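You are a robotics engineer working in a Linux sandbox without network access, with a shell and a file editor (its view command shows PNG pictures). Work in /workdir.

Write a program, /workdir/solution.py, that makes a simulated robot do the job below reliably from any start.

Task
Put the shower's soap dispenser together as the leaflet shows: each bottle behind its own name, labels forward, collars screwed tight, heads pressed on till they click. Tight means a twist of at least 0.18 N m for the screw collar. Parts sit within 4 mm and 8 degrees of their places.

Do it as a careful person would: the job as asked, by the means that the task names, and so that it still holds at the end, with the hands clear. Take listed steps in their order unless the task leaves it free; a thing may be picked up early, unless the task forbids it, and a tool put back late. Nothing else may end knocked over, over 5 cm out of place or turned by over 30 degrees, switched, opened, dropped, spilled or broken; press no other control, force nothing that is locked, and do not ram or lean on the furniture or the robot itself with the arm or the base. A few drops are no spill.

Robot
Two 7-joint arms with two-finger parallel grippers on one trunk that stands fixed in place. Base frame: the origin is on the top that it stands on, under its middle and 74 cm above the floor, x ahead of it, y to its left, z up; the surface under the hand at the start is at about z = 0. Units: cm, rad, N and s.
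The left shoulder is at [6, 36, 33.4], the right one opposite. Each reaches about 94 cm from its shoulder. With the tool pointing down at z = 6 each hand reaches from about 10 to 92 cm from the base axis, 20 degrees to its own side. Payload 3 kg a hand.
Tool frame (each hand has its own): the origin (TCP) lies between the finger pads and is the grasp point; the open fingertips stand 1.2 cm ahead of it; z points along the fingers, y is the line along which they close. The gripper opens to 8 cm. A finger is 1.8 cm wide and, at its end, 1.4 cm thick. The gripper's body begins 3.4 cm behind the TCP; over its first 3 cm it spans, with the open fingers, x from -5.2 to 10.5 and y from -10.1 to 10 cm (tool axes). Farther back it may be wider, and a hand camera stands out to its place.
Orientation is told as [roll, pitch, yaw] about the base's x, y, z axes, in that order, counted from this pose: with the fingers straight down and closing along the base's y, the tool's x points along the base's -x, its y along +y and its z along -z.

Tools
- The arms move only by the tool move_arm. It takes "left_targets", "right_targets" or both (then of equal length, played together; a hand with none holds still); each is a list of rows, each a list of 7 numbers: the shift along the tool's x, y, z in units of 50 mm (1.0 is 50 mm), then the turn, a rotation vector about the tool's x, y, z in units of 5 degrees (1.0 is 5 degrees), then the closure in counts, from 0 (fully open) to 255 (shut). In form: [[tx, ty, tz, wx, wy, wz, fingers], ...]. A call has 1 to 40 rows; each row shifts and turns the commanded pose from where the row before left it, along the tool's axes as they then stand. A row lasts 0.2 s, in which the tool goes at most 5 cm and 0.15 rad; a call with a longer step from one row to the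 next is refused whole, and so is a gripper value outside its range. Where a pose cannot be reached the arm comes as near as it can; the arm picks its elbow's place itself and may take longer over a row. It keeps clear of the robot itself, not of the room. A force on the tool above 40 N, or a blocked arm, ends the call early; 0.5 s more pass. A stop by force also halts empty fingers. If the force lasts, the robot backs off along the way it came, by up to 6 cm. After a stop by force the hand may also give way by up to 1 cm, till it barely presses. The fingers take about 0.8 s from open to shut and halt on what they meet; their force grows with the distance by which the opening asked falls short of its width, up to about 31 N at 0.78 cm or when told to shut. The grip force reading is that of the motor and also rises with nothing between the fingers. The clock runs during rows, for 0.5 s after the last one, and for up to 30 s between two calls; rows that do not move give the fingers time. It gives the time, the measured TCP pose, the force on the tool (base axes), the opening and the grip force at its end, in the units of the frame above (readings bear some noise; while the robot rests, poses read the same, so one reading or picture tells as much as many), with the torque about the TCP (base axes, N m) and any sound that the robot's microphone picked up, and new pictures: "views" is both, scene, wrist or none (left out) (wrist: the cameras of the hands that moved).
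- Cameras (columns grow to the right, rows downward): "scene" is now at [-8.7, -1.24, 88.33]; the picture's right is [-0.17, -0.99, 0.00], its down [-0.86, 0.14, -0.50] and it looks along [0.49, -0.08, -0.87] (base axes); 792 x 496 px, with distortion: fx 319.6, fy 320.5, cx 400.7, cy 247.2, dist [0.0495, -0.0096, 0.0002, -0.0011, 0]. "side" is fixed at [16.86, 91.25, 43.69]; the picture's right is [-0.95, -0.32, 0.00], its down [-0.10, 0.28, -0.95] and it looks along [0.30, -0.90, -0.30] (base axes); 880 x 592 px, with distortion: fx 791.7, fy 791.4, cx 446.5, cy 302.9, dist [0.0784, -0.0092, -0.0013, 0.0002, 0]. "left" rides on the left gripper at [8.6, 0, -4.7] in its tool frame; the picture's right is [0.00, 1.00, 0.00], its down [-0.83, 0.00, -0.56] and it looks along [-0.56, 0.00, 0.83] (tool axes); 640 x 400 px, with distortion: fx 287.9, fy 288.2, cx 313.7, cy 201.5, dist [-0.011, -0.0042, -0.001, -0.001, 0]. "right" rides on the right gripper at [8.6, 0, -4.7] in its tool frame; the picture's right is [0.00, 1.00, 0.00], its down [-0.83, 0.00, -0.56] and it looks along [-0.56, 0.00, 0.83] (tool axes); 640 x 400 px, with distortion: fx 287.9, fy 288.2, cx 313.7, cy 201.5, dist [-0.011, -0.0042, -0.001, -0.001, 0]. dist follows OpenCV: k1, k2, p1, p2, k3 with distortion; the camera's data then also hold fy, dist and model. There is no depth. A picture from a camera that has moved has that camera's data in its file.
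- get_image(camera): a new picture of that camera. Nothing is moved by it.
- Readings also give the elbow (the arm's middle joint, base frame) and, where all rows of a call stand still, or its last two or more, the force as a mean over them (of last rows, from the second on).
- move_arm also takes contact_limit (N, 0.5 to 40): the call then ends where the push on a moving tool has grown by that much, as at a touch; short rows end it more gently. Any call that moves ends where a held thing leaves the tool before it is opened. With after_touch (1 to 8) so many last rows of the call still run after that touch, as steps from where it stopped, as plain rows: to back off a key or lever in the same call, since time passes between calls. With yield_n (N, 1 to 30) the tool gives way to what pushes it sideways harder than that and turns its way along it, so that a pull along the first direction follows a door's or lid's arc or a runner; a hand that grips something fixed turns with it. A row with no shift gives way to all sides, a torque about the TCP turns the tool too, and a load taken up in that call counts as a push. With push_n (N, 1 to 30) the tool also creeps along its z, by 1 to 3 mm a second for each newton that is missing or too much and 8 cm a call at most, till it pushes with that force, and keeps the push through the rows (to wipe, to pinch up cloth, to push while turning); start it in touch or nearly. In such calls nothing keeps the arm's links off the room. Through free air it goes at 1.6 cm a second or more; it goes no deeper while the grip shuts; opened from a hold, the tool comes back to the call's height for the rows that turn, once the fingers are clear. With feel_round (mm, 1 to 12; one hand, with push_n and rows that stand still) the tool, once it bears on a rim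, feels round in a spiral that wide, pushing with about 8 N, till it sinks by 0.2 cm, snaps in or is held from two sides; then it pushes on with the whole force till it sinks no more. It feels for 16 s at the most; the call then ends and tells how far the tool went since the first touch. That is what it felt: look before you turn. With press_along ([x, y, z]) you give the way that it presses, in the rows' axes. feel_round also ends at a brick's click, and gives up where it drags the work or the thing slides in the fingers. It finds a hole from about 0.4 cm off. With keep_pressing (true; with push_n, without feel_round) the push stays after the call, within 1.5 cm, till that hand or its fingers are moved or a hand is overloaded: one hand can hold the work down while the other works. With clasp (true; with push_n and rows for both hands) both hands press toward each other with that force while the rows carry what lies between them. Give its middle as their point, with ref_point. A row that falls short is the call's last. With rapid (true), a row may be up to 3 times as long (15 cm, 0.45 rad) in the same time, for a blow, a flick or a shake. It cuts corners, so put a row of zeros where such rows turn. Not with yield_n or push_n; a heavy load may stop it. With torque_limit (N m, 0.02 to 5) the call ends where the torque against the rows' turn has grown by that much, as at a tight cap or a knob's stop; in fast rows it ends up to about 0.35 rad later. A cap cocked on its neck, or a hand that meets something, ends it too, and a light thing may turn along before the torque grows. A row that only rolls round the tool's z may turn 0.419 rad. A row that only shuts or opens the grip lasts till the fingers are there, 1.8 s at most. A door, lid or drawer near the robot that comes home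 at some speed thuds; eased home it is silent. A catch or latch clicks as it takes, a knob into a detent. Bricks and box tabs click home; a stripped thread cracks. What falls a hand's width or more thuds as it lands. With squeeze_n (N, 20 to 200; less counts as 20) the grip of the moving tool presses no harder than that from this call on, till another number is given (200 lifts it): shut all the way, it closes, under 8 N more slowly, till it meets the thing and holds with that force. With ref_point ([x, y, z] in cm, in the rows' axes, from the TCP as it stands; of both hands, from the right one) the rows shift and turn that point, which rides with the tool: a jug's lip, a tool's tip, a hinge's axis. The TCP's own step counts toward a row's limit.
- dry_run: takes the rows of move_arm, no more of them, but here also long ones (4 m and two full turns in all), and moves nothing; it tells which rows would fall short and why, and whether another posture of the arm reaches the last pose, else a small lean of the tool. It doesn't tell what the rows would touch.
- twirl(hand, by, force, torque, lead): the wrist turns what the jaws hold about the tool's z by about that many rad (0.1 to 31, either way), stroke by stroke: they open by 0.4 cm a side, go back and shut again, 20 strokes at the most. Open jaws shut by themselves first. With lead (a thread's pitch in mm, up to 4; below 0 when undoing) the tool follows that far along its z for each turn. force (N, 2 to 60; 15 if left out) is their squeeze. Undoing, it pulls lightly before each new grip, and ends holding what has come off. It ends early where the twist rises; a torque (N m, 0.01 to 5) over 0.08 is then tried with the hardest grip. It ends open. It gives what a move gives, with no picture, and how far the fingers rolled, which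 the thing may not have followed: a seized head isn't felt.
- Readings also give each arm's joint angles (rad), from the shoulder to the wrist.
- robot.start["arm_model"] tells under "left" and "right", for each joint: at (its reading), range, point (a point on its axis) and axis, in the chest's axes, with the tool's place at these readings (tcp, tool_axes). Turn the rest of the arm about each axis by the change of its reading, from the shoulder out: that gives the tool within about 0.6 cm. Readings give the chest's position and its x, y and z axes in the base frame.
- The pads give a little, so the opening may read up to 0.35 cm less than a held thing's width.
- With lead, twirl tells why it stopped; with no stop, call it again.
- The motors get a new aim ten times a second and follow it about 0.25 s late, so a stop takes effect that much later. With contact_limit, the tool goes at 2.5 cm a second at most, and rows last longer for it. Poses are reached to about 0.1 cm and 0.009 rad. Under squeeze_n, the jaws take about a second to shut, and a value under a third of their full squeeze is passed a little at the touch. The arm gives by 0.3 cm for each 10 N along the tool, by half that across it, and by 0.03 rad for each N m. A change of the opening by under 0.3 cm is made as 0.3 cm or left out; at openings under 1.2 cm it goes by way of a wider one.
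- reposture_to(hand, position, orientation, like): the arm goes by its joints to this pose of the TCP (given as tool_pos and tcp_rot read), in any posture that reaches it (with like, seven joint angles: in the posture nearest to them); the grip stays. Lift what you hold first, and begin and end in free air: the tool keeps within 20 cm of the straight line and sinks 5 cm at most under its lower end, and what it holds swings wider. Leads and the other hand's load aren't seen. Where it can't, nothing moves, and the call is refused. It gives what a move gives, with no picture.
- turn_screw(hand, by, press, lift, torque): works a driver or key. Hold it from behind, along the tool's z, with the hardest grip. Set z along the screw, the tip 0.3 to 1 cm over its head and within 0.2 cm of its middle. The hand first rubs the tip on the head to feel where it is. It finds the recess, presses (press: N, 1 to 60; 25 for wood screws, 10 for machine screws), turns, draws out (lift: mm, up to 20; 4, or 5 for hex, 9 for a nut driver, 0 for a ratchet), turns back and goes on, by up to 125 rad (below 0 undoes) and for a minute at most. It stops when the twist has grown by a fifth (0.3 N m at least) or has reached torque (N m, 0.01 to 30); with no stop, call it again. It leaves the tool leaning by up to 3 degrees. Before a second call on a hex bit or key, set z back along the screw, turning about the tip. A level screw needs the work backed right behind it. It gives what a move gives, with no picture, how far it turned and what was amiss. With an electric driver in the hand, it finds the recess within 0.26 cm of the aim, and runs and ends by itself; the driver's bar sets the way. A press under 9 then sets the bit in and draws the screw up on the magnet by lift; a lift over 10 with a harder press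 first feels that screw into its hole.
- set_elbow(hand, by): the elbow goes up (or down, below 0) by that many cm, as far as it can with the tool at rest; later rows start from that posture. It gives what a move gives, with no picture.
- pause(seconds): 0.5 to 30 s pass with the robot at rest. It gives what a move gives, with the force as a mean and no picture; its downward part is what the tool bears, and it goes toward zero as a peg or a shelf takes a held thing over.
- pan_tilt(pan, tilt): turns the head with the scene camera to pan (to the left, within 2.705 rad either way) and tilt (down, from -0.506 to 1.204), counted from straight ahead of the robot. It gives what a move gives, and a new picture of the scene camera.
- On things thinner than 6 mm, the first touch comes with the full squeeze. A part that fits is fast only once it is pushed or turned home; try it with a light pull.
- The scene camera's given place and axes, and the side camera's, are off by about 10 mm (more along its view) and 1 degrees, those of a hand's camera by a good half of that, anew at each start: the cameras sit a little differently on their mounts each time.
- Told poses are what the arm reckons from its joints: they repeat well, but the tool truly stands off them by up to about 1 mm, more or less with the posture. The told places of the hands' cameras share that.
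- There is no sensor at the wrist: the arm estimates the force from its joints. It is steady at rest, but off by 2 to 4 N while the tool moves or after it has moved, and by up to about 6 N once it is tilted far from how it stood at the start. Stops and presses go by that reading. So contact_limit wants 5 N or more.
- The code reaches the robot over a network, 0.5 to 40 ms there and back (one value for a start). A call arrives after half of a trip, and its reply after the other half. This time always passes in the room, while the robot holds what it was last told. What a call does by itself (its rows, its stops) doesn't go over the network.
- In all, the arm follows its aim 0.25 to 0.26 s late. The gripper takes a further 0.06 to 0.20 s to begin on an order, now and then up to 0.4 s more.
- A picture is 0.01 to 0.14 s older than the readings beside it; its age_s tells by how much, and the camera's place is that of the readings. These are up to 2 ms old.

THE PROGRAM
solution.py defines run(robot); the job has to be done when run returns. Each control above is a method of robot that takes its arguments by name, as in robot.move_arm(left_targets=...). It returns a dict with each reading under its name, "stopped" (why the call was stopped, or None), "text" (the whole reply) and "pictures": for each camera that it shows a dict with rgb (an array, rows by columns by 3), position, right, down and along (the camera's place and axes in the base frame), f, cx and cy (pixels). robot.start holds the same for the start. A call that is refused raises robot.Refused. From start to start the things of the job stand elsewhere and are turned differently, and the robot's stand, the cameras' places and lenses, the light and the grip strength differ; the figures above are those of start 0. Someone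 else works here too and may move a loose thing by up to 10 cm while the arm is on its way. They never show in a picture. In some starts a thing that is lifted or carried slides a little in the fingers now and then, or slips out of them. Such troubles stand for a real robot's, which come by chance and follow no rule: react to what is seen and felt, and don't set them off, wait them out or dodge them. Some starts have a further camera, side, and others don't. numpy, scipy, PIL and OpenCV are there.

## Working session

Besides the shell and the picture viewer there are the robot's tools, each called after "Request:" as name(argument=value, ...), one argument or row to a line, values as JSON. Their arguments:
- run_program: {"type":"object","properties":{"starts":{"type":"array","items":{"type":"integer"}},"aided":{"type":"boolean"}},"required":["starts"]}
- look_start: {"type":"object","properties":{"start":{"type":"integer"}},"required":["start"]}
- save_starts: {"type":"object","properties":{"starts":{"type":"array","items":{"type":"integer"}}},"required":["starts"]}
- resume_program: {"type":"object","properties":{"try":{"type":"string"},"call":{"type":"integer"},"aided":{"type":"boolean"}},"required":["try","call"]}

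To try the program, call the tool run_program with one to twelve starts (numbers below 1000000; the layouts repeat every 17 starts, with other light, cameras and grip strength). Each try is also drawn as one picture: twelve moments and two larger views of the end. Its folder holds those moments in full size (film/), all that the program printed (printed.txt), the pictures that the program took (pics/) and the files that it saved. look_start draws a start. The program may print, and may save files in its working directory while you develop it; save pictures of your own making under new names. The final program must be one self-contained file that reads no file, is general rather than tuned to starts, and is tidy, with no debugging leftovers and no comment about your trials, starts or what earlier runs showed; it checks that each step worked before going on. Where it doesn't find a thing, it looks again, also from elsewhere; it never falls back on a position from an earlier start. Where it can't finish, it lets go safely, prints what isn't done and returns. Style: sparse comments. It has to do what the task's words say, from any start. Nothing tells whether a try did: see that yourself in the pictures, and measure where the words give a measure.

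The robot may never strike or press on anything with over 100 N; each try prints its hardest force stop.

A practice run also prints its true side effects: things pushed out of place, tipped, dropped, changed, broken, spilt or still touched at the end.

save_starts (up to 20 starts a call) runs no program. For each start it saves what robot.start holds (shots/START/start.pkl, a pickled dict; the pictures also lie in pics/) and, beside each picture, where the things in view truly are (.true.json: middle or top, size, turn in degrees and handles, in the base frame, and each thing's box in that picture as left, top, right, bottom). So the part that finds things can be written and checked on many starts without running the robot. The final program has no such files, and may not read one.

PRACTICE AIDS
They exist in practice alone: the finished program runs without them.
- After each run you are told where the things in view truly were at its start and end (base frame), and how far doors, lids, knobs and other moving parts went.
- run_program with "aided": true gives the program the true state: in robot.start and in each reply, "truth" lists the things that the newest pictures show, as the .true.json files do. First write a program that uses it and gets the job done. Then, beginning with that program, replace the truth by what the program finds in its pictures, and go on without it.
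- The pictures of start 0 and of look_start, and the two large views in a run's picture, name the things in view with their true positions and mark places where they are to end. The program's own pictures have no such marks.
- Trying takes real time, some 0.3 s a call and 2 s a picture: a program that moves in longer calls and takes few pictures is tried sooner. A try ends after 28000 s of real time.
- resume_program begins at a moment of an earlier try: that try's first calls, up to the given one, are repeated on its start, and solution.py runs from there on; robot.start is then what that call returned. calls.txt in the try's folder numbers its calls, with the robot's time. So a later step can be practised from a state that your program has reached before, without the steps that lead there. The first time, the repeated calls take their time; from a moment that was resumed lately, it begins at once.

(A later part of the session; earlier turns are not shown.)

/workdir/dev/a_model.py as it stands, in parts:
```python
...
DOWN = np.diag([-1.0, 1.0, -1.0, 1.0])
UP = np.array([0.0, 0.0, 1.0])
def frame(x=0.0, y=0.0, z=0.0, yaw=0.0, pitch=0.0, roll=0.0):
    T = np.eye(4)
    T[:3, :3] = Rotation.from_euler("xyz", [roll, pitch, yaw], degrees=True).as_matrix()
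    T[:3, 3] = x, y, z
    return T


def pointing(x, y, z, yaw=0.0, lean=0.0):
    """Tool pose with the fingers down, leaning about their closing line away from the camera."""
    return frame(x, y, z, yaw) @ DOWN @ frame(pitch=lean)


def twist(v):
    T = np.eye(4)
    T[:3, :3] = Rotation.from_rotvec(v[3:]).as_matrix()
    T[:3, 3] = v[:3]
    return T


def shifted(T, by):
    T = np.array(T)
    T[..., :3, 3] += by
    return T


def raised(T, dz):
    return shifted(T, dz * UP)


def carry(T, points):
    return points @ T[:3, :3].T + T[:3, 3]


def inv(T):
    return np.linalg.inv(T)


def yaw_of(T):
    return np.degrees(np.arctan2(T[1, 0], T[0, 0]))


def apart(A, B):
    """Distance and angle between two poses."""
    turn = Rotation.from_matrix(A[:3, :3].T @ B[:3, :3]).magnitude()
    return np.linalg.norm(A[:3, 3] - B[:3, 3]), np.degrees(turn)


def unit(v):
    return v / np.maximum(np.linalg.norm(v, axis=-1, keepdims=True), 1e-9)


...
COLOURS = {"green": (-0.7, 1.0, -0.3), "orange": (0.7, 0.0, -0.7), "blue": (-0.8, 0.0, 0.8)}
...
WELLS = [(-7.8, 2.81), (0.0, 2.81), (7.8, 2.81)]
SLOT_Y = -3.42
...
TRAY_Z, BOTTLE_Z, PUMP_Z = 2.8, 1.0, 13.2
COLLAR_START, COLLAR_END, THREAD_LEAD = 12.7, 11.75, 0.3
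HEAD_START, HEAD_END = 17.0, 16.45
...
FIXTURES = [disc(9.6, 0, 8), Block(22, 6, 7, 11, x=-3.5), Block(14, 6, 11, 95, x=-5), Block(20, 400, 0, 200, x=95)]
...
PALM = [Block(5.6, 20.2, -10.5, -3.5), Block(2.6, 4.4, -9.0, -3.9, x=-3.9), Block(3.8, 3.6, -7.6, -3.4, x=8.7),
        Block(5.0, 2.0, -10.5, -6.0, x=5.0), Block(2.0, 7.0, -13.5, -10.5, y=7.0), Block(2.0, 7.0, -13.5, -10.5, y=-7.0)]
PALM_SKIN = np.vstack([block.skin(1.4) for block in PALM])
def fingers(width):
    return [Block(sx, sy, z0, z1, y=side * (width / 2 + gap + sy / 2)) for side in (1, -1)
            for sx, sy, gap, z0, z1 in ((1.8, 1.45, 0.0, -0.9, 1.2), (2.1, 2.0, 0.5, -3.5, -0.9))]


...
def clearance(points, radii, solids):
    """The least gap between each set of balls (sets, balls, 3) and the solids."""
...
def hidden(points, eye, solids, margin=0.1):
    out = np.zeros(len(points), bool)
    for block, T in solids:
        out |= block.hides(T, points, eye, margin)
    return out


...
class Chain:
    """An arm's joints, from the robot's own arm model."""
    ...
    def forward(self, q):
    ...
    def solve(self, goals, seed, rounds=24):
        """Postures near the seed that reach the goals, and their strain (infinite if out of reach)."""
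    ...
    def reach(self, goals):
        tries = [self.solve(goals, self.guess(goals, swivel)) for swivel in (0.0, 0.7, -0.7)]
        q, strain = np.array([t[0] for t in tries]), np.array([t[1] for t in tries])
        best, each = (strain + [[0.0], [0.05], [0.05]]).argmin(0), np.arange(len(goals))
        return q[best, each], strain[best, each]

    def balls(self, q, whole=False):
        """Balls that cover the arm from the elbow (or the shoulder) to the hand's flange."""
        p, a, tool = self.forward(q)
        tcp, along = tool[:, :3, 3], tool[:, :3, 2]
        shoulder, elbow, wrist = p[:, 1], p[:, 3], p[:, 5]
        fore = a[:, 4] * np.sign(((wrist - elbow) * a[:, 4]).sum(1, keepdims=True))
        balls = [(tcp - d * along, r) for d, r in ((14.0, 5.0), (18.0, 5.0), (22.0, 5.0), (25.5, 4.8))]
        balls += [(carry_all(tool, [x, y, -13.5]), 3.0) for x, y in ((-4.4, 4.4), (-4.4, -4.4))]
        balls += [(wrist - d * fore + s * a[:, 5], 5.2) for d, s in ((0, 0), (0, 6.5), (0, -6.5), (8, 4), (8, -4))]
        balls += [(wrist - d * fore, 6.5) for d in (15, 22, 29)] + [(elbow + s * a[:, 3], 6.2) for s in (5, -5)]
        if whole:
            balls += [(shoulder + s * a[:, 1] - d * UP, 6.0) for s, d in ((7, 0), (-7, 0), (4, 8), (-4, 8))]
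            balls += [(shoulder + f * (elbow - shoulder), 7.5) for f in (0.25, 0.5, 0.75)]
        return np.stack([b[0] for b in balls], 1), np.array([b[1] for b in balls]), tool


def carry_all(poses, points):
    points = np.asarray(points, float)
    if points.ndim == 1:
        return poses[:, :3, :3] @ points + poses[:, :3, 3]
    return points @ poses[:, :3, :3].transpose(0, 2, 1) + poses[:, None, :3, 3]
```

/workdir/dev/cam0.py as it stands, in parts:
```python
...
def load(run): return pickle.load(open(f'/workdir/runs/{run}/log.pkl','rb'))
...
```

View /workdir/v/a.png

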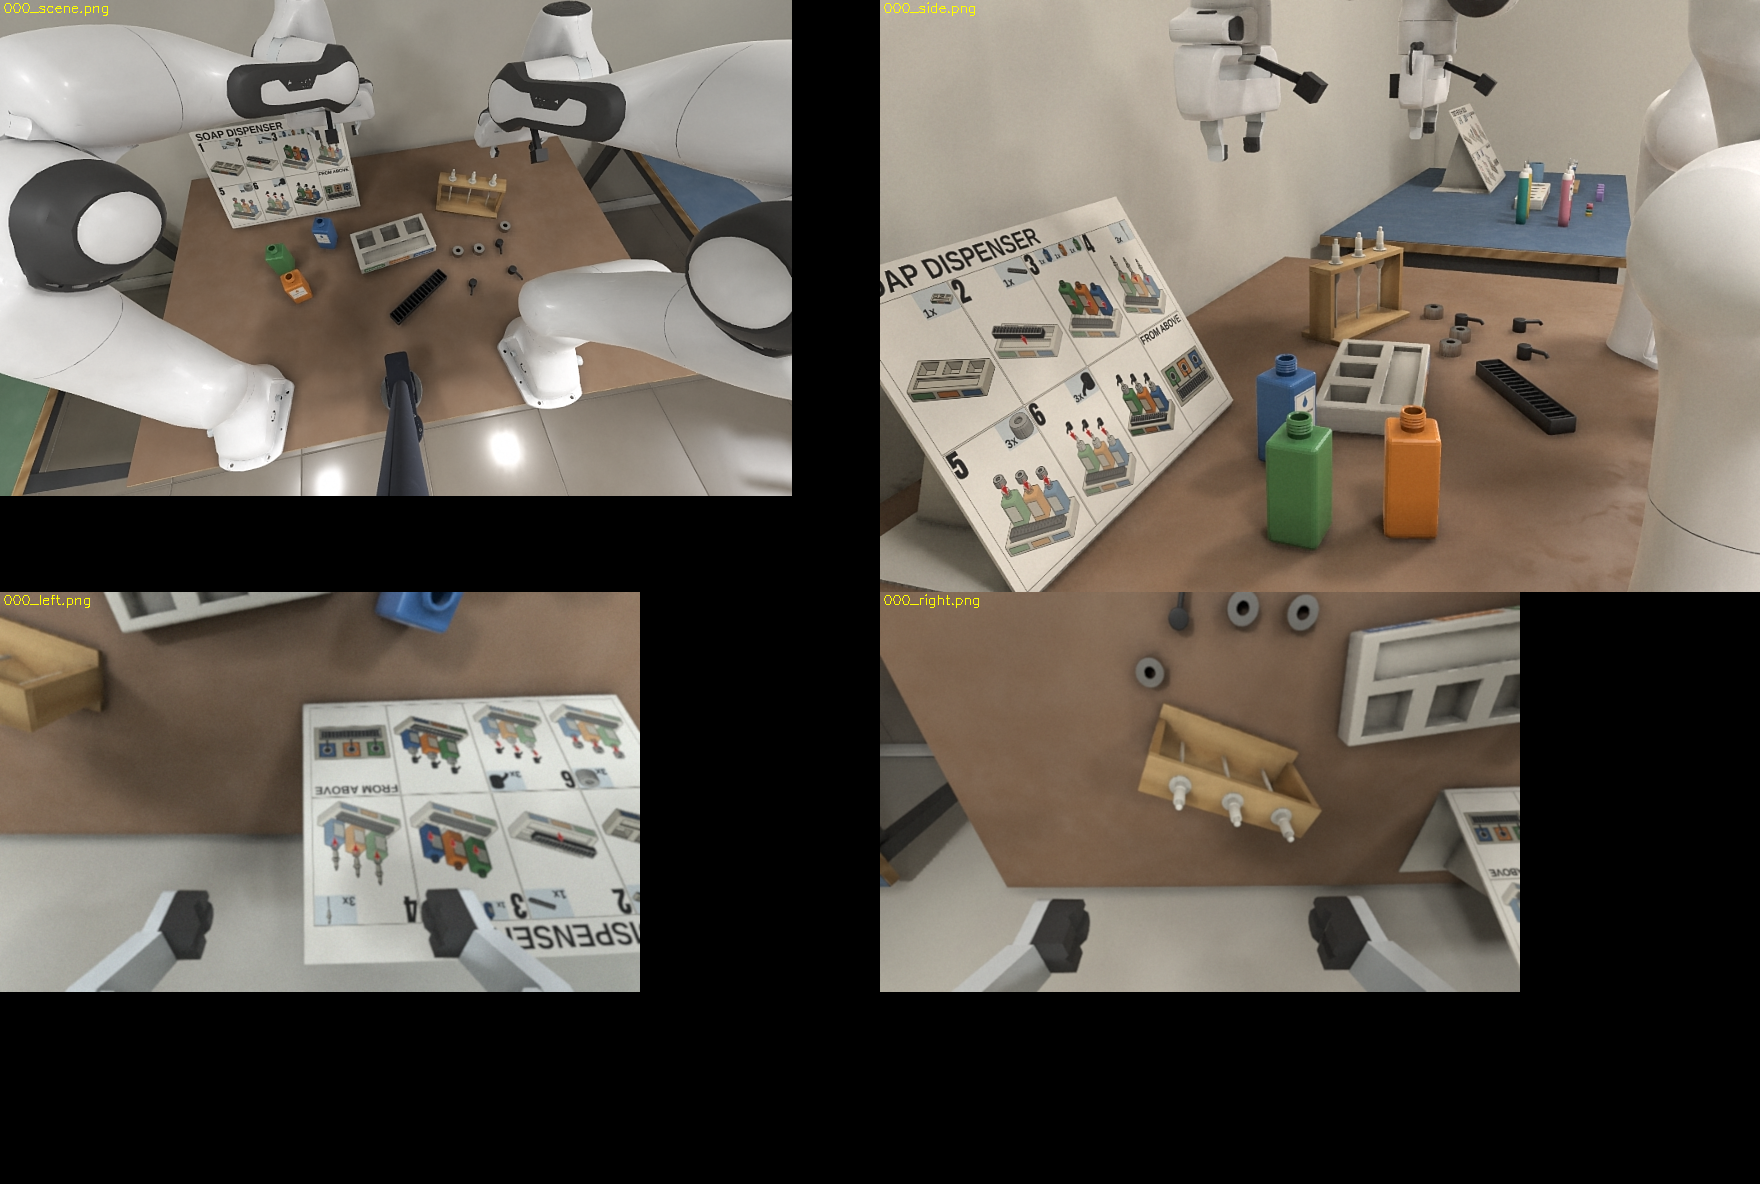

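```bash
cd /workdir && cut -c1-420 runs/006_start0/printed.txt | head -40; echo; cut -c1-330 runs/008_start0/printed.txt | head -50; grep -h twirl runs/00*/calls.txt | head
```

```text
grip right 5 5.0 0.1 None
go right [ 35.55 -23.5   24.  ] -> [ 35.55 -23.52  24.03] ang 0.52 F [-0.3, 2.1, 0.4] w 5.0 q [-0.077, -0.668, 0.531, 2.882, 0.419, 0.897, 0.091] None
go right [ 35.55 -23.5    2.3 ] -> [ 35.52 -23.51   2.27] ang 0.37 F [-1.1, -0.3, 1.4] w 5.0 q [-0.017, 0.309, 0.162, 2.808, -1.079, 0.052, 1.22] None
grip right 0 3.29 30.9 None
go right [ 35.55 -23.5   22.  ] -> [ 35.59 -23.5   21.93] ang 0.16 F [1.2, 0.1, -0.2] w 3.29 q [-0.239, -0.674, 0.733, 2.889, 0.574, 0.874, -0.017] None
go right [43.52  3.83 22.  ] -> [43.53  3.82 22.08] ang 0.22 F [-0.1, -2.0, 0.7] w 3.29 q [-0.3, 0.332, 1.145, 2.185, -0.398, 0.855, 0.935] None
go right [43.52  3.83 20.  ] -> [43.46  3.84 20.06] ang 0.22 F [1.7, -0.8, 1.4] w 3.29 q [-0.251, 0.37, 1.091, 2.197, -0.449, 0.819, 0.969] None
go right [43.52  3.83 13.  ] -> [43.49  3.85 14.99] ang 0.22 F [-0.7, -2.0, 2.3] w 3.29 q [-0.147, 0.478, 0.965, 2.203, -0.588, 0.742, 1.059] stopped in row 19 (right hand): the force on the tool changed by as much as was asked; the commanded pose now lies on the row's line, as far along as the tool got
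   >> stopped in row 19 (right hand): the force on the tool changed by as much as was asked; the commanded pose now lies on the row's line, as far along as the tool got {'right_tool_pos': [43.49, 3.85, 14.99], 'right_tcp_rot': [0.003, 0.002, 0.157], 'right_contact_force': [-0.7, -2.0, 2.3], 'right_torque': [0.28, -0.13, 0.02], 'right_width': 3.29, "right joints allow a turn about the tool's z of": [1.222, -5.061], 's
   TRUE screw collar [43.5, 3.9, 13.7] 108.0 0 [12.7, 14.6]
   >> None {'right_tool_pos': [43.53, 3.78, 14.64], 'right_tcp_rot': [0.0, -0.003, 0.433], 'right_contact_force': [1.0, -0.5, -0.3], 'right_torque': [0.17, 0.19, -0.04], 'right_width': 5.08, 'fingers rolled': 6.004, 'strokes': 3}
   TRUE dispenser caddy [42.0, -4.3, 1.8] -81.0 0 [0.0, 3.6]
   TRUE drip tray [38.6, -4.8, 3.9] -81.0 0 [2.8, 4.9]
   TRUE green dispenser bottle [43.6, 3.8, 7.1] -82.0 0 [1.0, 13.2]
   TRUE dip pump [43.6, 3.8, 9.8] -83.0 0 [2.4, 17.2]
   TRUE orange dispenser bottle [44.7, -3.9, 7.1] -81.0 0 [1.0, 13.2]
   TRUE dip pump [44.7, -3.9, 9.8] -81.0 0 [2.4, 17.2]
   TRUE blue dispenser bottle [46.0, -11.6, 7.1] -81.0 0 [1.0, 13.2]
   TRUE dip pump [46.0, -11.6, 9.8] -81.0 0 [2.4, 17.2]
   TRUE screw collar [43.6, 3.8, 13.4] 130.0 0 [12.4, 14.3]
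   >> None {'right_tool_pos': [43.52, 3.77, 14.34], 'right_tcp_rot': [-0.001, -0.004, 0.712], 'right_contact_force': [1.2, -0.2, -0.4], 'right_torque': [0.17, 0.27, -0.14], 'right_width': 5.08, 'fingers rolled': 6.004, 'strokes': 3}
   TRUE dispenser caddy [42.0, -4.3, 1.8] -81.0 0 [0.0, 3.6]
   TRUE drip tray [38.6, -4.8, 3.9] -81.0 0 [2.8, 4.9]
   TRUE green dispenser bottle [43.5, 3.8, 7.1] -83.0 0 [1.0, 13.2]
   TRUE dip pump [43.6, 3.8, 9.8] -83.0 0 [2.4, 17.2]
   TRUE orange dispenser bottle [44.7, -3.9, 7.1] -81.0 0 [1.0, 13.2]
   TRUE dip pump [44.7, -3.9, 9.8] -81.0 0 [2.4, 17.2]
   TRUE blue dispenser bottle [46.0, -11.6, 7.1] -81.0 0 [1.0, 13.2]
   TRUE dip pump [46.0, -11.6, 9.8] -81.0 0 [2.4, 17.2]
   TRUE screw collar [43.5, 3.8, 13.1] 146.0 0 [12.1, 14.0]
   >> None {'right_tool_pos': [43.54, 3.74, 14.09], 'right_tcp_rot': [-0.01, 0.0, 0.996], 'right_contact_force': [-0.4, -1.3, 0.4], 'right_torque': [0.29, 0.04, 0.15], 'right_width': 5.08, 'fingers rolled': 6.004, 'strokes': 4}
   TRUE dispenser caddy [42.0, -4.3, 1.8] -81.0 0 [0.0, 3.6]
   TRUE drip tray [38.6, -4.8, 3.9] -81.0 0 [2.8, 4.9]
   TRUE green dispenser bottle [43.5, 3.8, 7.1] -83.0 0 [1.0, 13.2]
   TRUE dip pump [43.5, 3.9, 9.8] -83.0 0 [2.4, 17.2]
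   TRUE orange dispenser bottle [44.7, -3.9, 7.1] -81.0 0 [1.0, 13.2]
   TRUE dip pump [44.7, -3.9, 9.8] -81.0 0 [2.4, 17.2]
   TRUE blue dispenser bottle [46.0, -11.6, 7.1] -81.0 0 [1.0, 13.2]
   TRUE dip pump [46.0, -11.6, 9.8] -81.0 0 [2.4, 17.2]
   TRUE screw collar [43.5, 3.8, 12.8] 164.0 0 [11.8, 13.7]

TQ 0.1
   >> the twist at the wrist rose to the torque asked for 301.4 {'right_tool_pos': [43.49, 3.8, 14.04], 'right_tcp_rot': [-0.014, -0.01, 0.73], 'right_torque': [0.11, 0.07, 0.07], 'fingers rolled': 0.733, 'strokes': 2}
   TRUE [('dispens', [42.0, -4.3, 1.8], -81.0), ('green d', [43.5, 3.8, 7.1], -79.0), ('screw c', [43.5, 3.8, 12.7], 107.0)]
TQ 0.15
   >> the twist at the wrist rose to the torque asked for 314.2 {'right_tool_pos': [43.52, 3.8, 14.02], 'right_tcp_rot': [-0.009, -0.011, 0.417], 'right_torque': [0.07, 0.02, -0.01], 'fingers rolled': 0.209, 'strokes': 2}
   TRUE [('dispens', [42.0, -4.3, 1.8], -81.0), ('green d', [43.6, 3.8, 7.1], -81.0), ('screw c', [43.6, 3.8, 12.7], 101.0)]
TQ 0.2
   >> the twist at the wrist rose to the torque asked for 326.7 {'right_tool_pos': [43.54, 3.82, 14.01], 'right_tcp_rot': [-0.002, -0.009, 0.295], 'right_torque': [0.06, 0.13, 0.05], 'fingers rolled': 0.035, 'strokes': 2}
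   TRUE [('dispens', [42.0, -4.3, 1.8], -81.0), ('green d', [43.5, 3.8, 7.1], -79.0), ('screw c', [43.5, 3.8, 12.7], 103.0)]
TQ 0.25
   >> the twist at the wrist rose to the torque asked for 340.6 {'right_tool_pos': [43.55, 3.77, 14.05], 'right_tcp_rot': [0.0, -0.011, -0.162], 'right_torque': [0.15, -0.01, 0.0], 'fingers rolled': 0.209, 'strokes': 2}
   TRUE [('dispens', [42.0, -4.3, 1.8], -81.0), ('green d', [43.5, 3.8, 7.1], -79.0), ('screw c', [43.5, 3.8, 12.7], 102.0)]
TQ 0.3
   >> None 367.3 {'right_tool_pos': [43.63, 3.8, 14.03], 'right_tcp_rot': [-0.002, -0.012, -0.34], 'right_torque': [0.31, 0.16, 0.01], 'fingers rolled': 2.007, 'strokes': 3}
   TRUE [('dispens', [42.0, -4.3, 1.8], -81.0), ('green d', [43.5, 3.8, 7.1], -83.0), ('screw c', [43.5, 3.8, 12.7], 99.0)]
TQ 0.4
   >> None 390.6 {'right_tool_pos': [43.6, 3.81, 14.07], 'right_tcp_rot': [-0.004, -0.009, -0.222], 'right_torque': [0.37, 0.06, 0.06], 'fingers rolled': 2.007, 'strokes': 3}
   TRUE [('dispens', [42.0, -4.3, 1.8], -81.0), ('green d', [43.5, 3.8, 7.1], -83.0), ('screw c', [43.5, 3.8, 12.7], 99.0)]
TQ 0.5
   >> None 415.0 {'right_tool_pos': [43.53, 3.82, 13.99], 'right_tcp_rot': [-0.012, -0.009, -0.103], 'right_torque': [0.27, 0.27, -0.04], 'fingers rolled': 2.007, 'strokes': 3}
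   TRUE [('dispens', [42.0, -4.3, 1.8], -81.0), ('green d', [43.5, 3.9, 7.1], -81.0), ('screw c', [43.5, 3.9, 12.7], 101.0)]
TQ 0.7
   >> None 438.5 {'right_tool_pos': [43.53, 3.97, 14.02], 'right_tcp_rot': [-0.01, -0.012, 0.016], 'right_torque': [0.31, 0.07, -0.01], 'fingers rolled': 2.007, 'strokes': 3}
   TRUE [('dispens', [42.0, -4.3, 1.8], -81.0), ('green d', [43.6, 3.9, 7.1], -81.0), ('screw c', [43.6, 3.9, 12.7], 100.0)]
TQ 1.0
   >> None 461.5 {'right_tool_pos': [43.46, 3.87, 14.03], 'right_tcp_rot': [-0.017, -0.007, 0.134], 'right_torque': [0.18, 0.25, 0.02], 'fingers rolled': 2.007, 'strokes': 3}
   TRUE [('dispens', [42.0, -4.3, 1.8], -81.0), ('green d', [43.6, 3.9, 7.1], -81.0), ('screw c', [43.6, 3.9, 12.7], 100.0)]
go right [43.46  3.87 36.03] -> [43.64  3.96 35.9 ] ang 0.0 F [0.8, -2.2, 1.6] w 5.08 q [0.511, -0.012, 0.307, 2.011, -0.014, 1.148, 0.691] None
   >> None 465.8 {'right_tool_pos': [40.03, -20.02, 35.0], 'right_tcp_rot': [0.002, -0.004, -0.002], 'right_torque': [0.18, 0.17, 0.03]}
[0.41, -0.552, 0.026, 2.564, 0.016, 1.124, 0.428] 1.258721113204956
   >> None 467.3 {'right_tool_pos': [40.02, -19.99, 34.96], 'right_tcp_rot': [0.0, -0.002, -0.002], 'right_torque': [0.32, 0.2, 0.03]}
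[-0.005, -0.599, 0.398, 2.559, 0.241, 1.152, 0.232] 2.2796413898468018
   >> None 471.3 {'right_tool_pos': [30.08, -29.96, 34.91], 'right_tcp_rot': [0.002, 0.002, 2.499], 'right_torque': [0.03, 0.18, 0.01]}
[0.291, -1.047, -0.037, 2.848, -0.035, 1.342, -2.217] 4.8612236976623535
   >> None 476.0 {'right_tool_pos': [30.05, -12.01, 24.96], 'right_tcp_rot': [0.003, 0.0, 0.002], 'right_torque': [0.43, 0.22, 0.02]}
[0.71, -0.541, 0.079, 2.831, 0.058, 0.85, 0.738] 8.134709119796753
go right [ 30 -10  25] -> [ 30.   -10.01  24.9 ] ang 0.29 F [0.0, -2.0, 0.1] w 5.08 q [1.019, -0.492, -0.206, 2.786, -0.127, 0.848, -0.648] None
go right [ 22 -12  25] -> [ 21.92 -11.96  24.97] ang 0.35 F [0.2, -0.1, -0.1] w 5.08 q [1.279, -0.792, -0.435, 2.955, -0.168, 0.955, -1.552] None
go right [ 30 -10  30] -> [30.05 -9.95 29.92] ang 0.56 F [-0.7, -0.6, -0.2] w 5.08 q [0.997, -0.574, -0.166, 2.707, -0.11, 1.011, -0.648] None
go left [40 22 32] -> [39.96 22.   31.98] ang 0.21 F [-0.1, 2.3, 1.4] w 0.0 q [0.276, -0.552, 0.108, 2.639, 0.068, 1.056, 0.333] None
go right [40 -8 50] -> [39.99 -7.93 49.95] ang 0.26 F [-0.4, -1.2, 1.3] w 5.08 q [1.072, -0.55, -0.386, 2.217, 0.07, 1.21, -0.869] None
go left [40 22 32] -> [39.94 22.   31.97] ang 0.17 F [-1.1, 0.5, 1.9] w 0.0 q [0.574, -0.557, -0.173, 2.641, -0.103, 1.056, -1.094] None
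go left [40 22 32] -> [39.95 22.   32.04] ang 0.32 F [-0.3, 0.0, 0.4] w 0.0 q [-0.038, -0.595, 0.403, 2.632, 0.25, 1.084, 1.756] None
151 224.8 s twirl
156 254.5 s twirl
161 285.3 s twirl
151 224.8 s twirl
156 254.5 s twirl
161 285.3 s twirl
164 325.4 s twirl
151 224.8 s twirl
156 254.5 s twirl
161 285.3 s twirl
```

```bash
cd /workdir && cat > /tmp/a.py <<'E'
exec(open('/workdir/dev/a_model.py').read())
import pickle
for run in ('003','004','005','006','007','008'):
    L=pickle.load(open(f'runs/{run}_start0/log.pkl','rb'))
    print(run,[(t,h[0]) for t,h,r,l in L])
L=pickle.load(open(f'runs/004_start0/log.pkl','rb'))
for t,h,r,st in L[:12]:
    p=r['pictures'][h];C=np.eye(4);C[:3,:3]=np.array([p['right'],p['down'],p['along']]).T;C[:3,3]=p['position']
    T=frame(*st[h+'_tool_pos'],*np.degrees(st[h+'_tcp_rot'][::-1]))@DOWN
    M=inv(T)@C; print(t,M[:3,3].round(3),M[:3,2].round(4),M[:3,0].round(4),p['position'],p['along'],p.get('age_s'))
print(p.keys(), st.keys())
st=pickle.load(open(f'shots/0/start.pkl','rb'));print(st['arm_model']['left']['range'])
E
python /tmp/a.py
```

```text
003 [('leaflet', 'l'), ('orange', 'l'), ('caddy', 'r'), ('caddy', 'r'), ('caddy', 'r'), ('caddy', 'r'), ('caddy', 'r'), ('caddy', 'r'), ('pumps', 'r'), ('collars', 'r'), ('collars', 'r'), ('tray', 'r')]
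004 [('pumps', 'r'), ('pumps', 'r'), ('pumps', 'r'), ('blue', 'r'), ('blue', 'r'), ('blue', 'r'), ('head', 'r'), ('caddy', 'l'), ('caddy', 'l'), ('caddy', 'l'), ('caddy', 'l')]
005 [('', 'r'), ('', 'r'), ('', 'r'), ('', 'r'), ('', 'r'), ('', 'l'), ('', 'l'), ('', 'l'), ('', 'l'), ('', 'l'), ('', 'l'), ('', 'r'), ('', 'r'), ('', 'r'), ('', 'r'), ('', 'r'), ('', 'r'), ('', 'r'), ('', 'r'), ('', 'r'), ('', 'r'), ('', 'r'), ('', 'r'), ('', 'r')]
006 [('', 'r'), ('', 'r'), ('', 'r'), ('', 'r'), ('', 'r'), ('', 'r')]
007 [('', 'r'), ('', 'r'), ('', 'r'), ('', 'r'), ('', 'r')]
008 [('post', 'r'), ('hand', 'r'), ('hand', 'r'), ('hand', 'r')]
pumps [ 8.551  0.009 -4.79 ] [-0.5622  0.0021  0.827 ] [ 4.000e-04  9.999e-01 -2.300e-03] [ 41.32 -26.84  21.4 ] [ 0.8064 -0.2912 -0.5148] 0.021
pumps [ 8.547  0.013 -4.827] [-5.631e-01 -1.000e-04  8.263e-01] [0.0014 1.0001 0.0011] [ 62.49 -34.6   23.32] [-0.7136  0.2611 -0.65  ] 0.033
pumps [ 8.581  0.011 -4.828] [-0.5628  0.0017  0.8266] [ 2.1e-03  1.0e+00 -5.0e-04] [ 48.85 -41.48  25.61] [ 0.2335  0.6579 -0.716 ] 0.038
blue [ 8.554  0.015 -4.79 ] [-0.5645  0.0033  0.8253] [ 0.002   1.     -0.0027] [43.27  2.51 17.34] [ 0.2191  0.8335 -0.5071] 0.042
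blue [ 8.572  0.022 -4.799] [-5.621e-01  6.000e-04  8.271e-01] [ 8.0000e-04  1.0001e+00 -2.0000e-04] [39.17 11.31 21.01] [ 0.5494  0.3182 -0.7726] 0.03
blue [ 8.638e+00  6.000e-03 -4.802e+00] [-0.563   0.0012  0.8265] [ 2.2e-03  1.0e+00 -1.0e-04] [45.98 15.12 23.97] [ 0.0518  0.0343 -0.9981] 0.025
head [ 8.547  0.013 -4.803] [-0.5634  0.0026  0.8262] [ 0.0025  1.     -0.0013] [ 33.02 -45.43  10.59] [ 0.122   0.6865 -0.7169] 0.021
caddy [ 8.57   0.077 -4.85 ] [-0.5621  0.0015  0.8271] [ 4.0e-04  1.0e+00 -1.5e-03] [27.55 -4.2  24.8 ] [ 0.5621  0.0026 -0.8271] 0.037
caddy [ 8.504e+00  5.000e-03 -4.805e+00] [-5.631e-01  7.000e-04  8.264e-01] [ 9.e-04  1.e+00 -1.e-04] [ 42.04 -18.7   24.79] [ 0.002   0.5606 -0.8281] 0.047
caddy [ 8.544 -0.039 -4.833] [-0.5635  0.0012  0.8261] [ 1.7e-03  1.0e+00 -3.0e-04] [46.19 -4.91 28.05] [-0.2681  0.4938 -0.8272] 0.021
caddy [ 8.61  -0.041 -4.82 ] [-0.5612  0.0017  0.8276] [ 2.e-03  1.e+00 -7.e-04] [41.97 10.29 24.62] [-1.000e-04 -5.612e-01 -8.276e-01] 0.024
dict_keys(['position', 'right', 'down', 'along', 'f', 'cx', 'cy', 'fy', 'dist', 'model', 'age_s', 'rgb']) dict_keys(['stopped', 'text', 'time_s', 'left_tool_pos', 'left_tcp_rot', 'left_contact_force', 'left_mean force', 'left_torque', 'left_width', 'left_grip_force', 'left_joint angles', 'left_elbow', 'right_tool_pos', 'right_tcp_rot', 'right_contact_force', 'right_mean force', 'right_torque', 'right_width', 'right_grip_force', 'right_joint angles', 'right_elbow', 'chest position', 'chest axes', 'head pan, tilt', 'pictures'])
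[[-2.86234, 2.86234], [-1.72788, 1.72788], [-2.86234, 2.86234], [0.10472, 3.03687], [-2.86234, 2.86234], [-0.57596, 3.12414], [-3.64774, 2.07694]]
```

```bash
cd /workdir && python - <<'E'
s=open('dev/a_model.py').read()
s=s.replace('''def inv(T):
    return np.linalg.inv(T)
''','''def carry_all(poses, points):
    return np.asarray(points) @ poses[:, :3, :3].transpose(0, 2, 1) + poses[:, None, :3, 3]


def inv(T):
    return np.linalg.inv(T)
''')
s=s[:s.index('\n\ndef carry_all(poses, points):\n    points = np.asarray(points, float)')]
s=s.replace("(carry_all(tool, [x, y, -13.5]), 3.0)","(carry_all(tool, [[x, y, -13.5]])[:, 0], 3.0)")
s=s.replace("np.array([b[1] for b in balls]), tool","np.array([b[1] for b in balls])")
s=s.replace('''def unit(v):''','''def between(A, B, step):
    distance, angle = apart(A, B)
    parts = np.linspace(0, 1, max(int(np.ceil(max(distance / step, angle / 7.0))), 1) + 1)
    turn = Rotation.from_matrix(A[:3, :3].T @ B[:3, :3]).as_rotvec()
    return np.array([shifted(A @ twist(np.r_[0, 0, 0, f * turn]), f * (B - A)[:3, 3]) for f in parts])


def unit(v):''')
open('dev/a_model.py','w').write(s)
E
cat > dev/b_motion.py <<'E'


# ---------------------------------------------------------------- moving

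MOUNT = frame(8.57, 0.0, -4.81, pitch=-34.23) @ frame(yaw=90)
TOUCH = 6.0


class Stuck(Exception):
    """The job cannot go on."""


class Slipped(Exception):
    """A step has failed, and has to be begun again."""


class Rig:
    """The robot, its latest readings and what is known of the room."""

    def __init__(self, robot):
        self.robot, self.reading, self.things = robot, robot.start, []
        self.arms = [Arm(self, "left", 1), Arm(self, "right", -1)]

    def call(self, control, **arguments):
        reply = getattr(self.robot, control)(**arguments)
        if "left_tool_pos" in reply:
            self.reading = reply
        return reply

    def solids(self, *but):
        fixed = [(block, np.eye(4)) for block in FIXTURES]
        return fixed + [solid for thing in self.things if thing not in but for solid in thing.solids()]

    def other(self, arm):
        return self.arms[arm is self.arms[0]]


class Arm:
    def __init__(self, rig, name, side):
        self.rig, self.name, self.chain = rig, name, Chain(rig.robot.start, name)
        self.aim, self.closure = self.pose, 0
        self.load = self.hold = None
        self.fix, self.mounts = np.eye(4), []
        self.home = pointing(25.0, side * 64.0, 45.0, side * 55.0)
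        self.home_posture = self.chain.reach(self.home[None])[0][0]

    def read(self, key):
        return self.rig.reading[f"{self.name}_{key}"]

    @property
    def pose(self):
        roll, pitch, yaw = np.degrees(self.read("tcp_rot"))
        return frame(*self.read("tool_pos"), yaw, pitch, roll) @ DOWN

    @property
    def joints(self):
        return np.array(self.read("joint angles"))

    @property
    def width(self):
        return self.read("width")

    def gaps(self, poses, postures, width, solids, loaded=False):
        """The least gap between the arm, in each of these poses, and everything else."""
        blocks = PALM + fingers(width)
        skin = [PALM_SKIN] + [block.skin(0.9) for block in fingers(width)]
        if loaded and self.load:
            skin.append(carry(self.hold, self.load.skin()))
        hand = carry_all(poses, np.vstack(skin))
        balls, radii = self.chain.balls(postures)
        tips = [carry(T @ block.pose, block.half * UP) for block, T in solids]
        theirs, their_radii = self.rig.other(self).chain.balls(self.rig.other(self).home_posture[None], whole=True)
        to_other = np.linalg.norm(balls[:, :, None] - theirs, axis=-1) - radii[:, None] - their_radii
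        return np.min([clearance(hand, 0.0, solids), clearance(balls, radii, solids), to_other.min((1, 2)) - 4,
                       clearance(carry_all(inv(poses), tips), 0.0, [(block, np.eye(4)) for block in blocks]),
                       10 * (hand[..., 2].min(1) - 0.1), (balls[..., 2] - radii).min(1)], 0)

    def rate(self, poses, rise, width, solids, least=0.2):
        """What it costs to come down on each pose from above, and the posture to start in."""
        low, cost = self.chain.reach(poses)
        high, strain = self.chain.solve(raised(poses, rise), low)
        cost, gap = cost + strain, np.full(len(poses), 3.0 + least)
        for f in np.linspace(0, 1, int(np.ceil(rise / 3.5)) + 1):
            ok = np.isfinite(cost) & (gap > least)
            if ok.any():
                postures = (low + f * (high - low))[ok]
                gap[ok] = np.minimum(gap[ok], self.gaps(raised(poses[ok], f * rise), postures, width, solids))
        return np.where(gap > least, cost + 1 / np.maximum(gap - least + 0.2, 0.2), np.inf), high

    def rows(self, path):
        steps = inv(path[:-1]) @ path[1:]
        turns = Rotation.from_matrix(steps[:, :3, :3]).as_rotvec(degrees=True)
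        return [[*row, self.closure] for row in (np.c_[steps[:, :3, 3], turns] / 5).tolist()]

    def send(self, rows, **options):
        return self.rig.call("move_arm", **{f"{self.name}_targets": rows}, **options)

    def arrive(self, goal, reply):
        distance, angle = apart(goal, self.pose)
        there = not reply["stopped"] and distance < 0.5 and angle < 2.5
        self.aim = goal if there else self.pose
        return there

    def line(self, goal, step=4.0, **options):
        path = between(self.aim, goal, step)
        for first in range(0, len(path) - 1, 40):
            reply = self.send(self.rows(path[first:first + 41]), **options)
            if reply["stopped"]:
                break
        return self.arrive(goal, reply)

    def rise(self, height):
        return self.line(raised(self.aim, height), 3.0)

    def lower(self, goal, limit=TOUCH):
        """Go to the goal gently; True if nothing was met."""
        return self.line(goal, 0.5, contact_limit=limit)

    def can_reach(self, goal):
        reply = self.rig.call("dry_run", **{f"{self.name}_targets": self.rows(between(self.aim, goal, 4.0))})
        return "fall short" not in reply["text"]

    def grip(self, width):
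        self.closure = int(round(np.clip(255 * (1 - width / 8.0), 0, 255)))
        self.send([[0.0] * 6 + [self.closure]])

    def aloft(self, T, height):
        """The pose taken up to that height, and to where the arm is at ease."""
        rise = max(height - T[2, 3], 0.0)
        way = (T[:3, 3] - 12 * T[:3, 2] - self.chain.points[0]) * [1, 1, 0]
        radius = np.linalg.norm(way)
        return shifted(T, rise * UP + unit(way) * np.clip(np.clip(radius, 34, 66) - radius, -rise / 2, rise / 2))

    def route(self, goal, posture):
        """The lowest clear way: straight up, across by the joints, straight down."""
        solids, routes = self.rig.solids(self.load), []
        for height in (0, 14, 18, 22, 26, 30, 35, 40, 46, 52):
            ends = np.array([self.aloft(self.aim, height), self.aloft(goal, height)])
            (first, last), strain = self.chain.solve(ends, np.array([self.joints, posture]))
            if np.isfinite(strain).all():
                swing = np.linspace(first, last, 31)
                legs = np.vstack([np.linspace(self.joints, first, 6)[1:], np.linspace(last, posture, 6)[:-1]])
                gaps = [self.gaps(self.chain.forward(q)[2], q, self.width, solids, True).min() for q in (swing, legs)]
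                routes.append((min(gaps[0], 8 * gaps[1]), ends, swing))
                if routes[-1][0] > 3.5:
                    break
        if not routes or max(route[0] for route in routes) < 0.8:
            raise Slipped(f"no clear way for the {self.name} arm")
        return max(routes, key=lambda route: route[0])[1:]

    def swing(self, postures, goal):
        """Follow the postures in stretches that are nearly straight, so that the arm takes no other way."""
        tools = self.chain.forward(postures)[2]
        places, middle = tools[:, :3, 3], len(postures) // 2
        bow = np.linalg.norm(places - np.linspace(places[0], places[-1], len(places)), axis=1).max()
        if middle > 3 and (bow > 15 or places[:, 2].min() < places[[0, -1], 2].min() - 3.5):
            return self.swing(postures[:middle + 1], tools[middle]) and self.swing(postures[middle:], goal)
        turn = Rotation.from_matrix((goal @ DOWN)[:3, :3]).as_euler("xyz")
        try:
            reply = self.rig.call("reposture_to", hand=self.name, position=goal[:3, 3].tolist(),
                                  orientation=turn.tolist(), like=postures[-1].tolist())
        except self.rig.robot.Refused:
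            return all(self.line(T) for T in [*tools[6:-1:6], goal])
        return self.arrive(goal, reply)

    def travel(self, goal, posture):
        self.rig.other(self).park()
        self.cross(goal, posture)

    def cross(self, goal, posture):
        (first, last), postures = self.route(goal, posture)
        there = apart(first, self.aim)[0] < 0.3 or self.line(first)
        if np.abs(postures[-1] - postures[0]).max() < 0.25:
            there = there and self.line(last)
        else:
            there = there and self.swing(postures, last)
        if not (there and (apart(last, goal)[0] < 0.01 or self.line(goal, 3.0))):
            raise Slipped(f"the {self.name} hand did not get where it was to go")

    def park(self):
        if apart(self.aim, self.home)[0] > 8:
            self.cross(self.home, self.home_posture)


# ---------------------------------------------------------------- choosing a grasp

# The width between the pads, the opening to come with, the heights from which to take and to put.
Way = namedtuple("Way", "width opening lift entry")
WAYS = {"tray": Way(3.8, 6.2, 13.0, 2.6), "bottle": Way(5.0, 7.6, 8.0, 4.4), "pump": Way(1.12, 3.6, 13.0, 12.3),
        "collar": Way(3.35, 5.2, 13.0, 5.8), "head": Way(2.15, 4.2, 13.0, 2.3)}
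RELEASE, RETREAT = 1.0, 8.0
Plan = namedtuple("Plan", "cost arm grasp pick goal place")


def grasps(kind):
    """Tool poses in the thing's frame, their costs, and numbers shared by those that hold it alike."""
    if kind == "tray":
        spots = [[(x, 2.3, 0), (-x, 2.3, 180)] for x in (0, 3, -3, 5.5, -5.5)]
    elif kind == "bottle":
        spots = [[(0, z, yaw)] for z in (9.6, 10.3) for yaw in (0, 90, 180, 270)]
    elif kind == "head":
        spots = [[(0, 1.5, yaw + off)] for off in (0, 15, -15, 30, -30) for yaw in (90, 270)]
    else:
        spots = [[(0, 2.4 if kind == "pump" else 1.7, yaw) for yaw in range(0, 360, 15)]]
    found = []
    for lean in (0, 15, 30, 45, -15, -30):
        for alike in spots:
            key = len(found)
            for x, z, yaw in alike:
                cost = (lean / 20) ** 2 + 0.25 * abs(x) + 0.5 * (z > 10) + (kind == "head") * abs(yaw % 180 - 90) / 40
                found.append((pointing(x, 0, max(z, 1.7) if lean else z, yaw, lean), cost, key))
    return [np.array(column) for column in zip(*found)]


class Planner:
    def __init__(self, rig):
        self.rig, self.barred = rig, []

    def options(self, thing, pose, taking):
        """For each arm, the cost and the hovering posture of each grasp of the thing at that pose."""
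        way, tools = WAYS[thing.kind], pose @ grasps(thing.kind)[0]
        others = self.rig.solids(thing)
        solids = others + [(block, pose) for block in thing.shape if block.solid]
        rise, width = (way.lift, way.opening) if taking else (max(way.entry, RETREAT), way.width + RELEASE)
        skin, found = carry(pose, thing.skin())[::3], []
        for arm in self.rig.arms:
            cost, postures = arm.rate(tools, rise, width, solids)
            for i in np.flatnonzero(np.isfinite(cost)):
                eye = (tools[i] @ MOUNT)[:3, 3] + UP * (way.lift if taking else way.entry)
                cost[i] += 3 * hidden(skin, eye, others).mean() ** 2
            for barred_arm, tool in self.barred:
                if barred_arm is arm:
                    cost[np.abs(tools - tool).max((1, 2)) < 0.3] = np.inf
            found.append((cost, postures))
        return found

    def match(self, thing, takes, goal, puts):
        tools, costs, keys = grasps(thing.kind)
        plans = []
        for arm, (take, first), (put, last) in zip(self.rig.arms, takes, puts):
            total = (take + costs)[:, None] + put + 0.12 * np.abs(first[:, None] - last).sum(2)
            total[keys[:, None] != keys] = np.inf
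            i, j = np.unravel_index(total.argmin(), total.shape)
            plans.append(Plan(total[i, j], arm, tools[i], first[i], goal @ tools[j] @ inv(tools[i]), last[j]))
        return min(plans, key=lambda plan: plan.cost)

    def free_spots(self, thing):
        spots = np.array([(x, y, 2.0) for x in range(22, 60, 3) for y in range(-45, 46, 3)])
        room = clearance(spots[:, None], 0.0, self.rig.solids(thing)) - np.abs(thing.skin()[:, :2]).max()
        merit = np.minimum(room, 11) - 0.12 * np.abs(spots[:, 1]) - 0.1 * np.abs(spots[:, 0] - 38)
        chosen = []
        for i in np.argsort(-merit):
            if room[i] > 2 and all(np.linalg.norm(spots[i, :2] - spot) > 9 for spot in chosen):
                chosen.append(spots[i, :2])
        return chosen[:5]

    def plan(self, thing, goal):
        """A way to take the thing to the goal or, failing that, to a spot from which there is one."""
        takes, puts = self.options(thing, thing.pose, True), self.options(thing, goal, False)
        direct = self.match(thing, takes, goal, puts)
        best, cost = direct, direct.cost - 9
        for spot in self.free_spots(thing) if cost > 3 and thing.kind != "pump" else []:
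            for yaw in range(0, 180 if thing.kind == "tray" else 1 if thing.kind == "collar" else 360, 45):
                stop = frame(*spot, 0.0, yaw)
                there = self.options(thing, stop, True)
                first, second = self.match(thing, takes, stop, there), self.match(thing, there, goal, puts)
                if first.cost + second.cost < cost:
                    best, cost = first, first.cost + second.cost
            if best is not direct:
                break
        if not np.isfinite(best.cost):
            raise Stuck(f"no hand can take the {thing.name} to its place")
        return best, best is direct
E
cat > dev/lib.py <<'E'
import pickle,json,time,sys,glob,os
def load_parts(g,*names):
    for n in names: exec(compile(open(f'/workdir/dev/{n}.py').read(),n,'exec'),g)
class Fake:
    class Refused(Exception): pass
    def __init__(s,start): s.start=start
def true_things(g,T):
    import numpy as np
    Thing,frame=g['Thing'],g['frame'];out=[]
    for t in T:
        n=t['name'];c=t['centre'];z=t['foot_top_z'][0];P=frame(c[0],c[1],z,t['yaw'])
        if 'caddy' in n: th=Thing('caddy',P)
        elif 'tray' in n: th=Thing('tray',P)
        elif 'bottle' in n: th=Thing('bottle',P,n.split()[0])
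        elif 'dip pump' in n: th=Thing('pump',P@frame(z=10.8))
        elif 'collar' in n: th=Thing('collar',P)
        elif 'head' in n: th=Thing('head',P@frame(y=1.5))
        elif 'stand' in n: th=Thing('stand',P)
        elif 'leaflet' in n: th=Thing('leaflet',P)
        else: continue
        th.tilt=t['tilt'];out.append(th)
    return out
def layout(s):
    seen=[]
    for f in sorted(glob.glob(f'/workdir/shots/{s%17}/pics/*.true.json')):
        for t in json.load(open(f))['things']:
            if not any(u['name']==t['name'] and u['centre']==t['centre'] for u in seen): seen.append(t)
    return seen
E
cat > dev/t5.py <<'E'
from lib import *
load_parts(globals(),'a_model','b_motion')
print(MOUNT.round(3))
for s in map(int,sys.argv[1:]):
    rig=Rig(Fake(pickle.load(open(f'/workdir/shots/{s}/start.pkl','rb'))))
    rig.things=true_things(globals(),layout(s));P=Planner(rig)
    of=lambda k:[t for t in rig.things if t.kind==k]
    C=of('caddy')[0].pose
    jobs=[(of('tray')[0],C@frame(0,SLOT_Y,TRAY_Z))]
    jobs+=[([b for b in of('bottle') if b.colour==c][0],C@frame(*w,BOTTLE_Z)) for c,w in zip(COLOURS,WELLS)]
    for k,z in (('pump',PUMP_Z),('collar',COLLAR_START),('head',HEAD_END)): jobs+=[(t,C@frame(*w,z)) for t,w in zip(of(k),WELLS)]
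    print('== start',s,len(rig.things),'caddy',C[:2,3],round(yaw_of(C)),flush=True);t0=time.time();out=[]
    for t,goal in jobs:
        for k in range(3):
            try: p,direct=P.plan(t,goal)
            except Stuck as e: out.append(f'!!STUCK {t.name} {t.pose[:2,3].round(1)}');t.pose=goal;break
            lean=np.degrees(np.arcsin(p.grasp[2,0]))
            out.append(f"{t.name[:6]}:{p.arm.name[0]}{lean:.0f}/{p.cost:.1f}"+('' if direct else f' STAGE{p.goal[:2,3].round()}'))
            t.pose=p.goal
            if direct: break
    print('  '.join(out),round(time.time()-t0),'s',flush=True)
E
cd dev && (python t5.py 0 1 2 3 4 5 6 7 8 > /tmp/o1 2>&1 & python t5.py 9 10 11 12 13 14 15 16 > /tmp/o2 2>&1; wait; cat /tmp/o1 /tmp/o2)
```

```text
[[ 0.    -0.827 -0.563  8.57 ]
 [ 1.     0.     0.     0.   ]
 [ 0.    -0.563  0.827 -4.81 ]
 [ 0.     0.     0.     1.   ]]
== start 0 16 caddy [42.  -4.3] -81
tray:l0/5.0  green :r0/3.9  orange:r0/3.5  blue b:l0/3.6  pump:r0/3.9  pump:r0/3.9  pump:r0/3.8  collar:l0/3.5  collar:l-15/4.1  collar:r0/4.7  head:l30/6.2  head:r15/4.7  head:l30/6.4 23 s
== start 1 16 caddy [58.   5.6] 179
tray:r0/6.7  green :r30/6.5  orange:l15/5.2  blue b:r0/3.7  pump:l0/3.9  pump:l0/3.9  pump:r0/3.9  collar:l0/3.6  collar:l0/3.4  collar:l0/3.4  head:l0/3.8  head:l0/3.5  head:l0/3.4 25 s
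== start 2 16 caddy [ 46.  -17.8] 177
tray:l0/5.9  green :r0/3.7  orange:r0/3.8  blue b:r15/4.4  pump:r0/3.9  pump:r0/3.9  pump:r-15/4.3  collar:l-15/4.8  collar:l0/4.6  collar:r15/5.5  head:r45/12.4  head:r45/11.1  !!STUCK head [ 34.9 -42.9] 62 s
== start 3 16 caddy [44.6  0.2] -9
tray:r0/6.4  green :r0/4.5  orange:r0/3.8  blue b:r0/3.6  pump:r0/3.9  pump:l0/4.0  pump:l0/4.0  collar:l0/3.4  collar:l0/3.4  collar:l15/4.1  head:l0/3.2  head:l0/4.4  head:l15/5.1 26 s
== start 4 16 caddy [ 39.5 -15. ] -90
tray:l0/4.9  green :l0/3.8  orange:r0/3.7  blue b:r0/3.5  pump:r0/3.8  pump:r0/3.9  pump:r0/3.9  collar:l15/5.1  collar:r0/4.9  collar:r0/5.5  !!STUCK head [ 22.8 -32.3]  head:l30/6.8  head:r30/6.4 38 s
== start 5 16 caddy [ 44.9 -17. ] -176
tray:l0/5.8  green :r0/3.7  orange:r0/3.5  blue b:r15/4.3  pump:r0/4.2  pump:r0/3.9  pump:r-15/4.3  collar:l0/3.5  !!STUCK collar [ 34.3 -33.2]  !!STUCK collar [ 32.4 -43.1]  head:l15/5.5  head:l45/11.7 STAGE[37.  3.]  head:r0/3.3  head:r30/9.7 39 s
== start 6 16 caddy [47.1 -8.7] -91
tray:l0/5.0  green :l0/3.8  orange:r0/3.4  blue b:r0/3.6  pump:r0/4.0  pump:r0/3.9  pump:r0/3.9  collar:l15/4.1  !!STUCK collar [ 34.9 -36.7]  collar:r15/5.7  head:l30/8.9  head:l30/6.0  head:r30/7.1 29 s
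== start 7 16 caddy [39.   9.7] 127
tray:r0/5.1  green :l0/3.6  orange:r30/5.1 STAGE[34. 36.]  orange:r-15/4.7  blue b:l15/4.4  pump:r0/3.8  pump:r0/3.9  pump:r0/4.0  collar:l0/3.4  collar:l0/3.5  collar:l15/4.2  head:l0/3.9  head:l0/3.6  head:l15/6.3 27 s
== start 8 16 caddy [40.5  0.8] -65
tray:r0/5.1  green :r0/3.4  orange:r15/4.4  blue b:l0/3.6  pump:r0/4.0  pump:r0/3.9  pump:r0/3.9  collar:l0/3.5  collar:l0/3.6  collar:l15/4.0  head:l0/3.2  head:l0/3.5  head:l30/6.3 24 s
[[ 0.    -0.827 -0.563  8.57 ]
 [ 1.     0.     0.     0.   ]
 [ 0.    -0.563  0.827 -4.81 ]
 [ 0.     0.     0.     1.   ]]
== start 9 16 caddy [54.9  3.4] -6
tray:r0/5.1  green :l0/3.6  orange:r30/6.6  blue b:r0/3.7  pump:l0/3.9  pump:l0/3.9  pump:l0/3.9  collar:l0/3.4  collar:l0/3.4  collar:l0/3.4  head:l0/3.2  head:l0/3.8  head:l15/5.6 23 s
== start 10 16 caddy [39.7  1.5] -175
tray:l0/5.0  green :r0/3.5  orange:r0/3.4  blue b:r0/3.6  pump:r0/3.9  pump:r0/3.9  pump:r0/3.9  collar:l0/3.4  collar:l0/3.7  collar:l15/4.4  head:l15/4.4  head:l30/8.1  head:l30/7.3 23 s
== start 11 16 caddy [ 58.9 -14.2] 179
tray:l0/5.3  green :r0/3.7  orange:r0/3.6  blue b:r0/3.6  pump:r0/4.0  pump:r0/3.9  pump:r0/3.9  collar:l-15/4.2  collar:l0/3.6  collar:r0/7.9  head:r45/11.4  !!STUCK head [ 14.3 -23.7]  head:r45/11.0 41 s
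== start 12 16 caddy [33.4  7.7] 178
tray:l0/8.2  green :l0/3.5  orange:r45/8.4 STAGE[ 37. -42.]  orange:r15/4.8  blue b:r15/4.6  pump:r0/3.8  pump:r0/3.9  pump:r0/3.9  collar:r0/3.5  collar:l0/3.5  collar:r0/3.5  !!STUCK head [30.3 -5.8]  head:l0/3.4  head:l15/4.0 42 s
== start 13 16 caddy [32.4 -1.8] 124
tray:r0/5.0  green :r15/7.9  orange:r0/3.7  blue b:r0/3.9  pump:r0/3.9  pump:r0/3.9  pump:r0/3.9  collar:l0/3.6  collar:l0/4.4  collar:l0/3.7  head:l15/4.7  head:r45/11.1 STAGE[37. 24.]  head:r0/3.5  head:l45/10.5 27 s
== start 14 16 caddy [41.4  2.1] -80
tray:l0/4.9  green :l0/3.5  orange:r0/3.5  blue b:l0/4.0  pump:r0/4.0  pump:r0/4.0  pump:r0/3.9  collar:l0/3.5  collar:l0/3.7  collar:l30/7.3  head:l0/3.7  head:l15/4.1  !!STUCK head [ 15.8 -24. ] 40 s
== start 15 16 caddy [30.6 11.7] 110
tray:r0/7.6  green :l45/9.1 STAGE[ 58. -21.]  green :r0/3.5  orange:r30/10.2  blue b:r0/3.6  pump:r0/3.8  pump:r0/4.0  pump:r0/4.2  collar:l0/3.5  collar:l-15/4.9  collar:l15/7.6  head:l0/4.2  head:l30/6.2 STAGE[34. 39.]  head:l30/7.1  !!STUCK head [  9.8 -22.8] 42 s
== start 16 16 caddy [38.4  0.9] 83
tray:l0/5.2  green :r0/4.0  orange:r0/3.7  blue b:r0/3.7  pump:r0/3.9  pump:r0/3.9  pump:r0/3.9  collar:r0/3.8  collar:l15/4.2  collar:r0/3.7  head:l0/4.7  head:l-15/4.3  head:l30/12.1 43 s
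```

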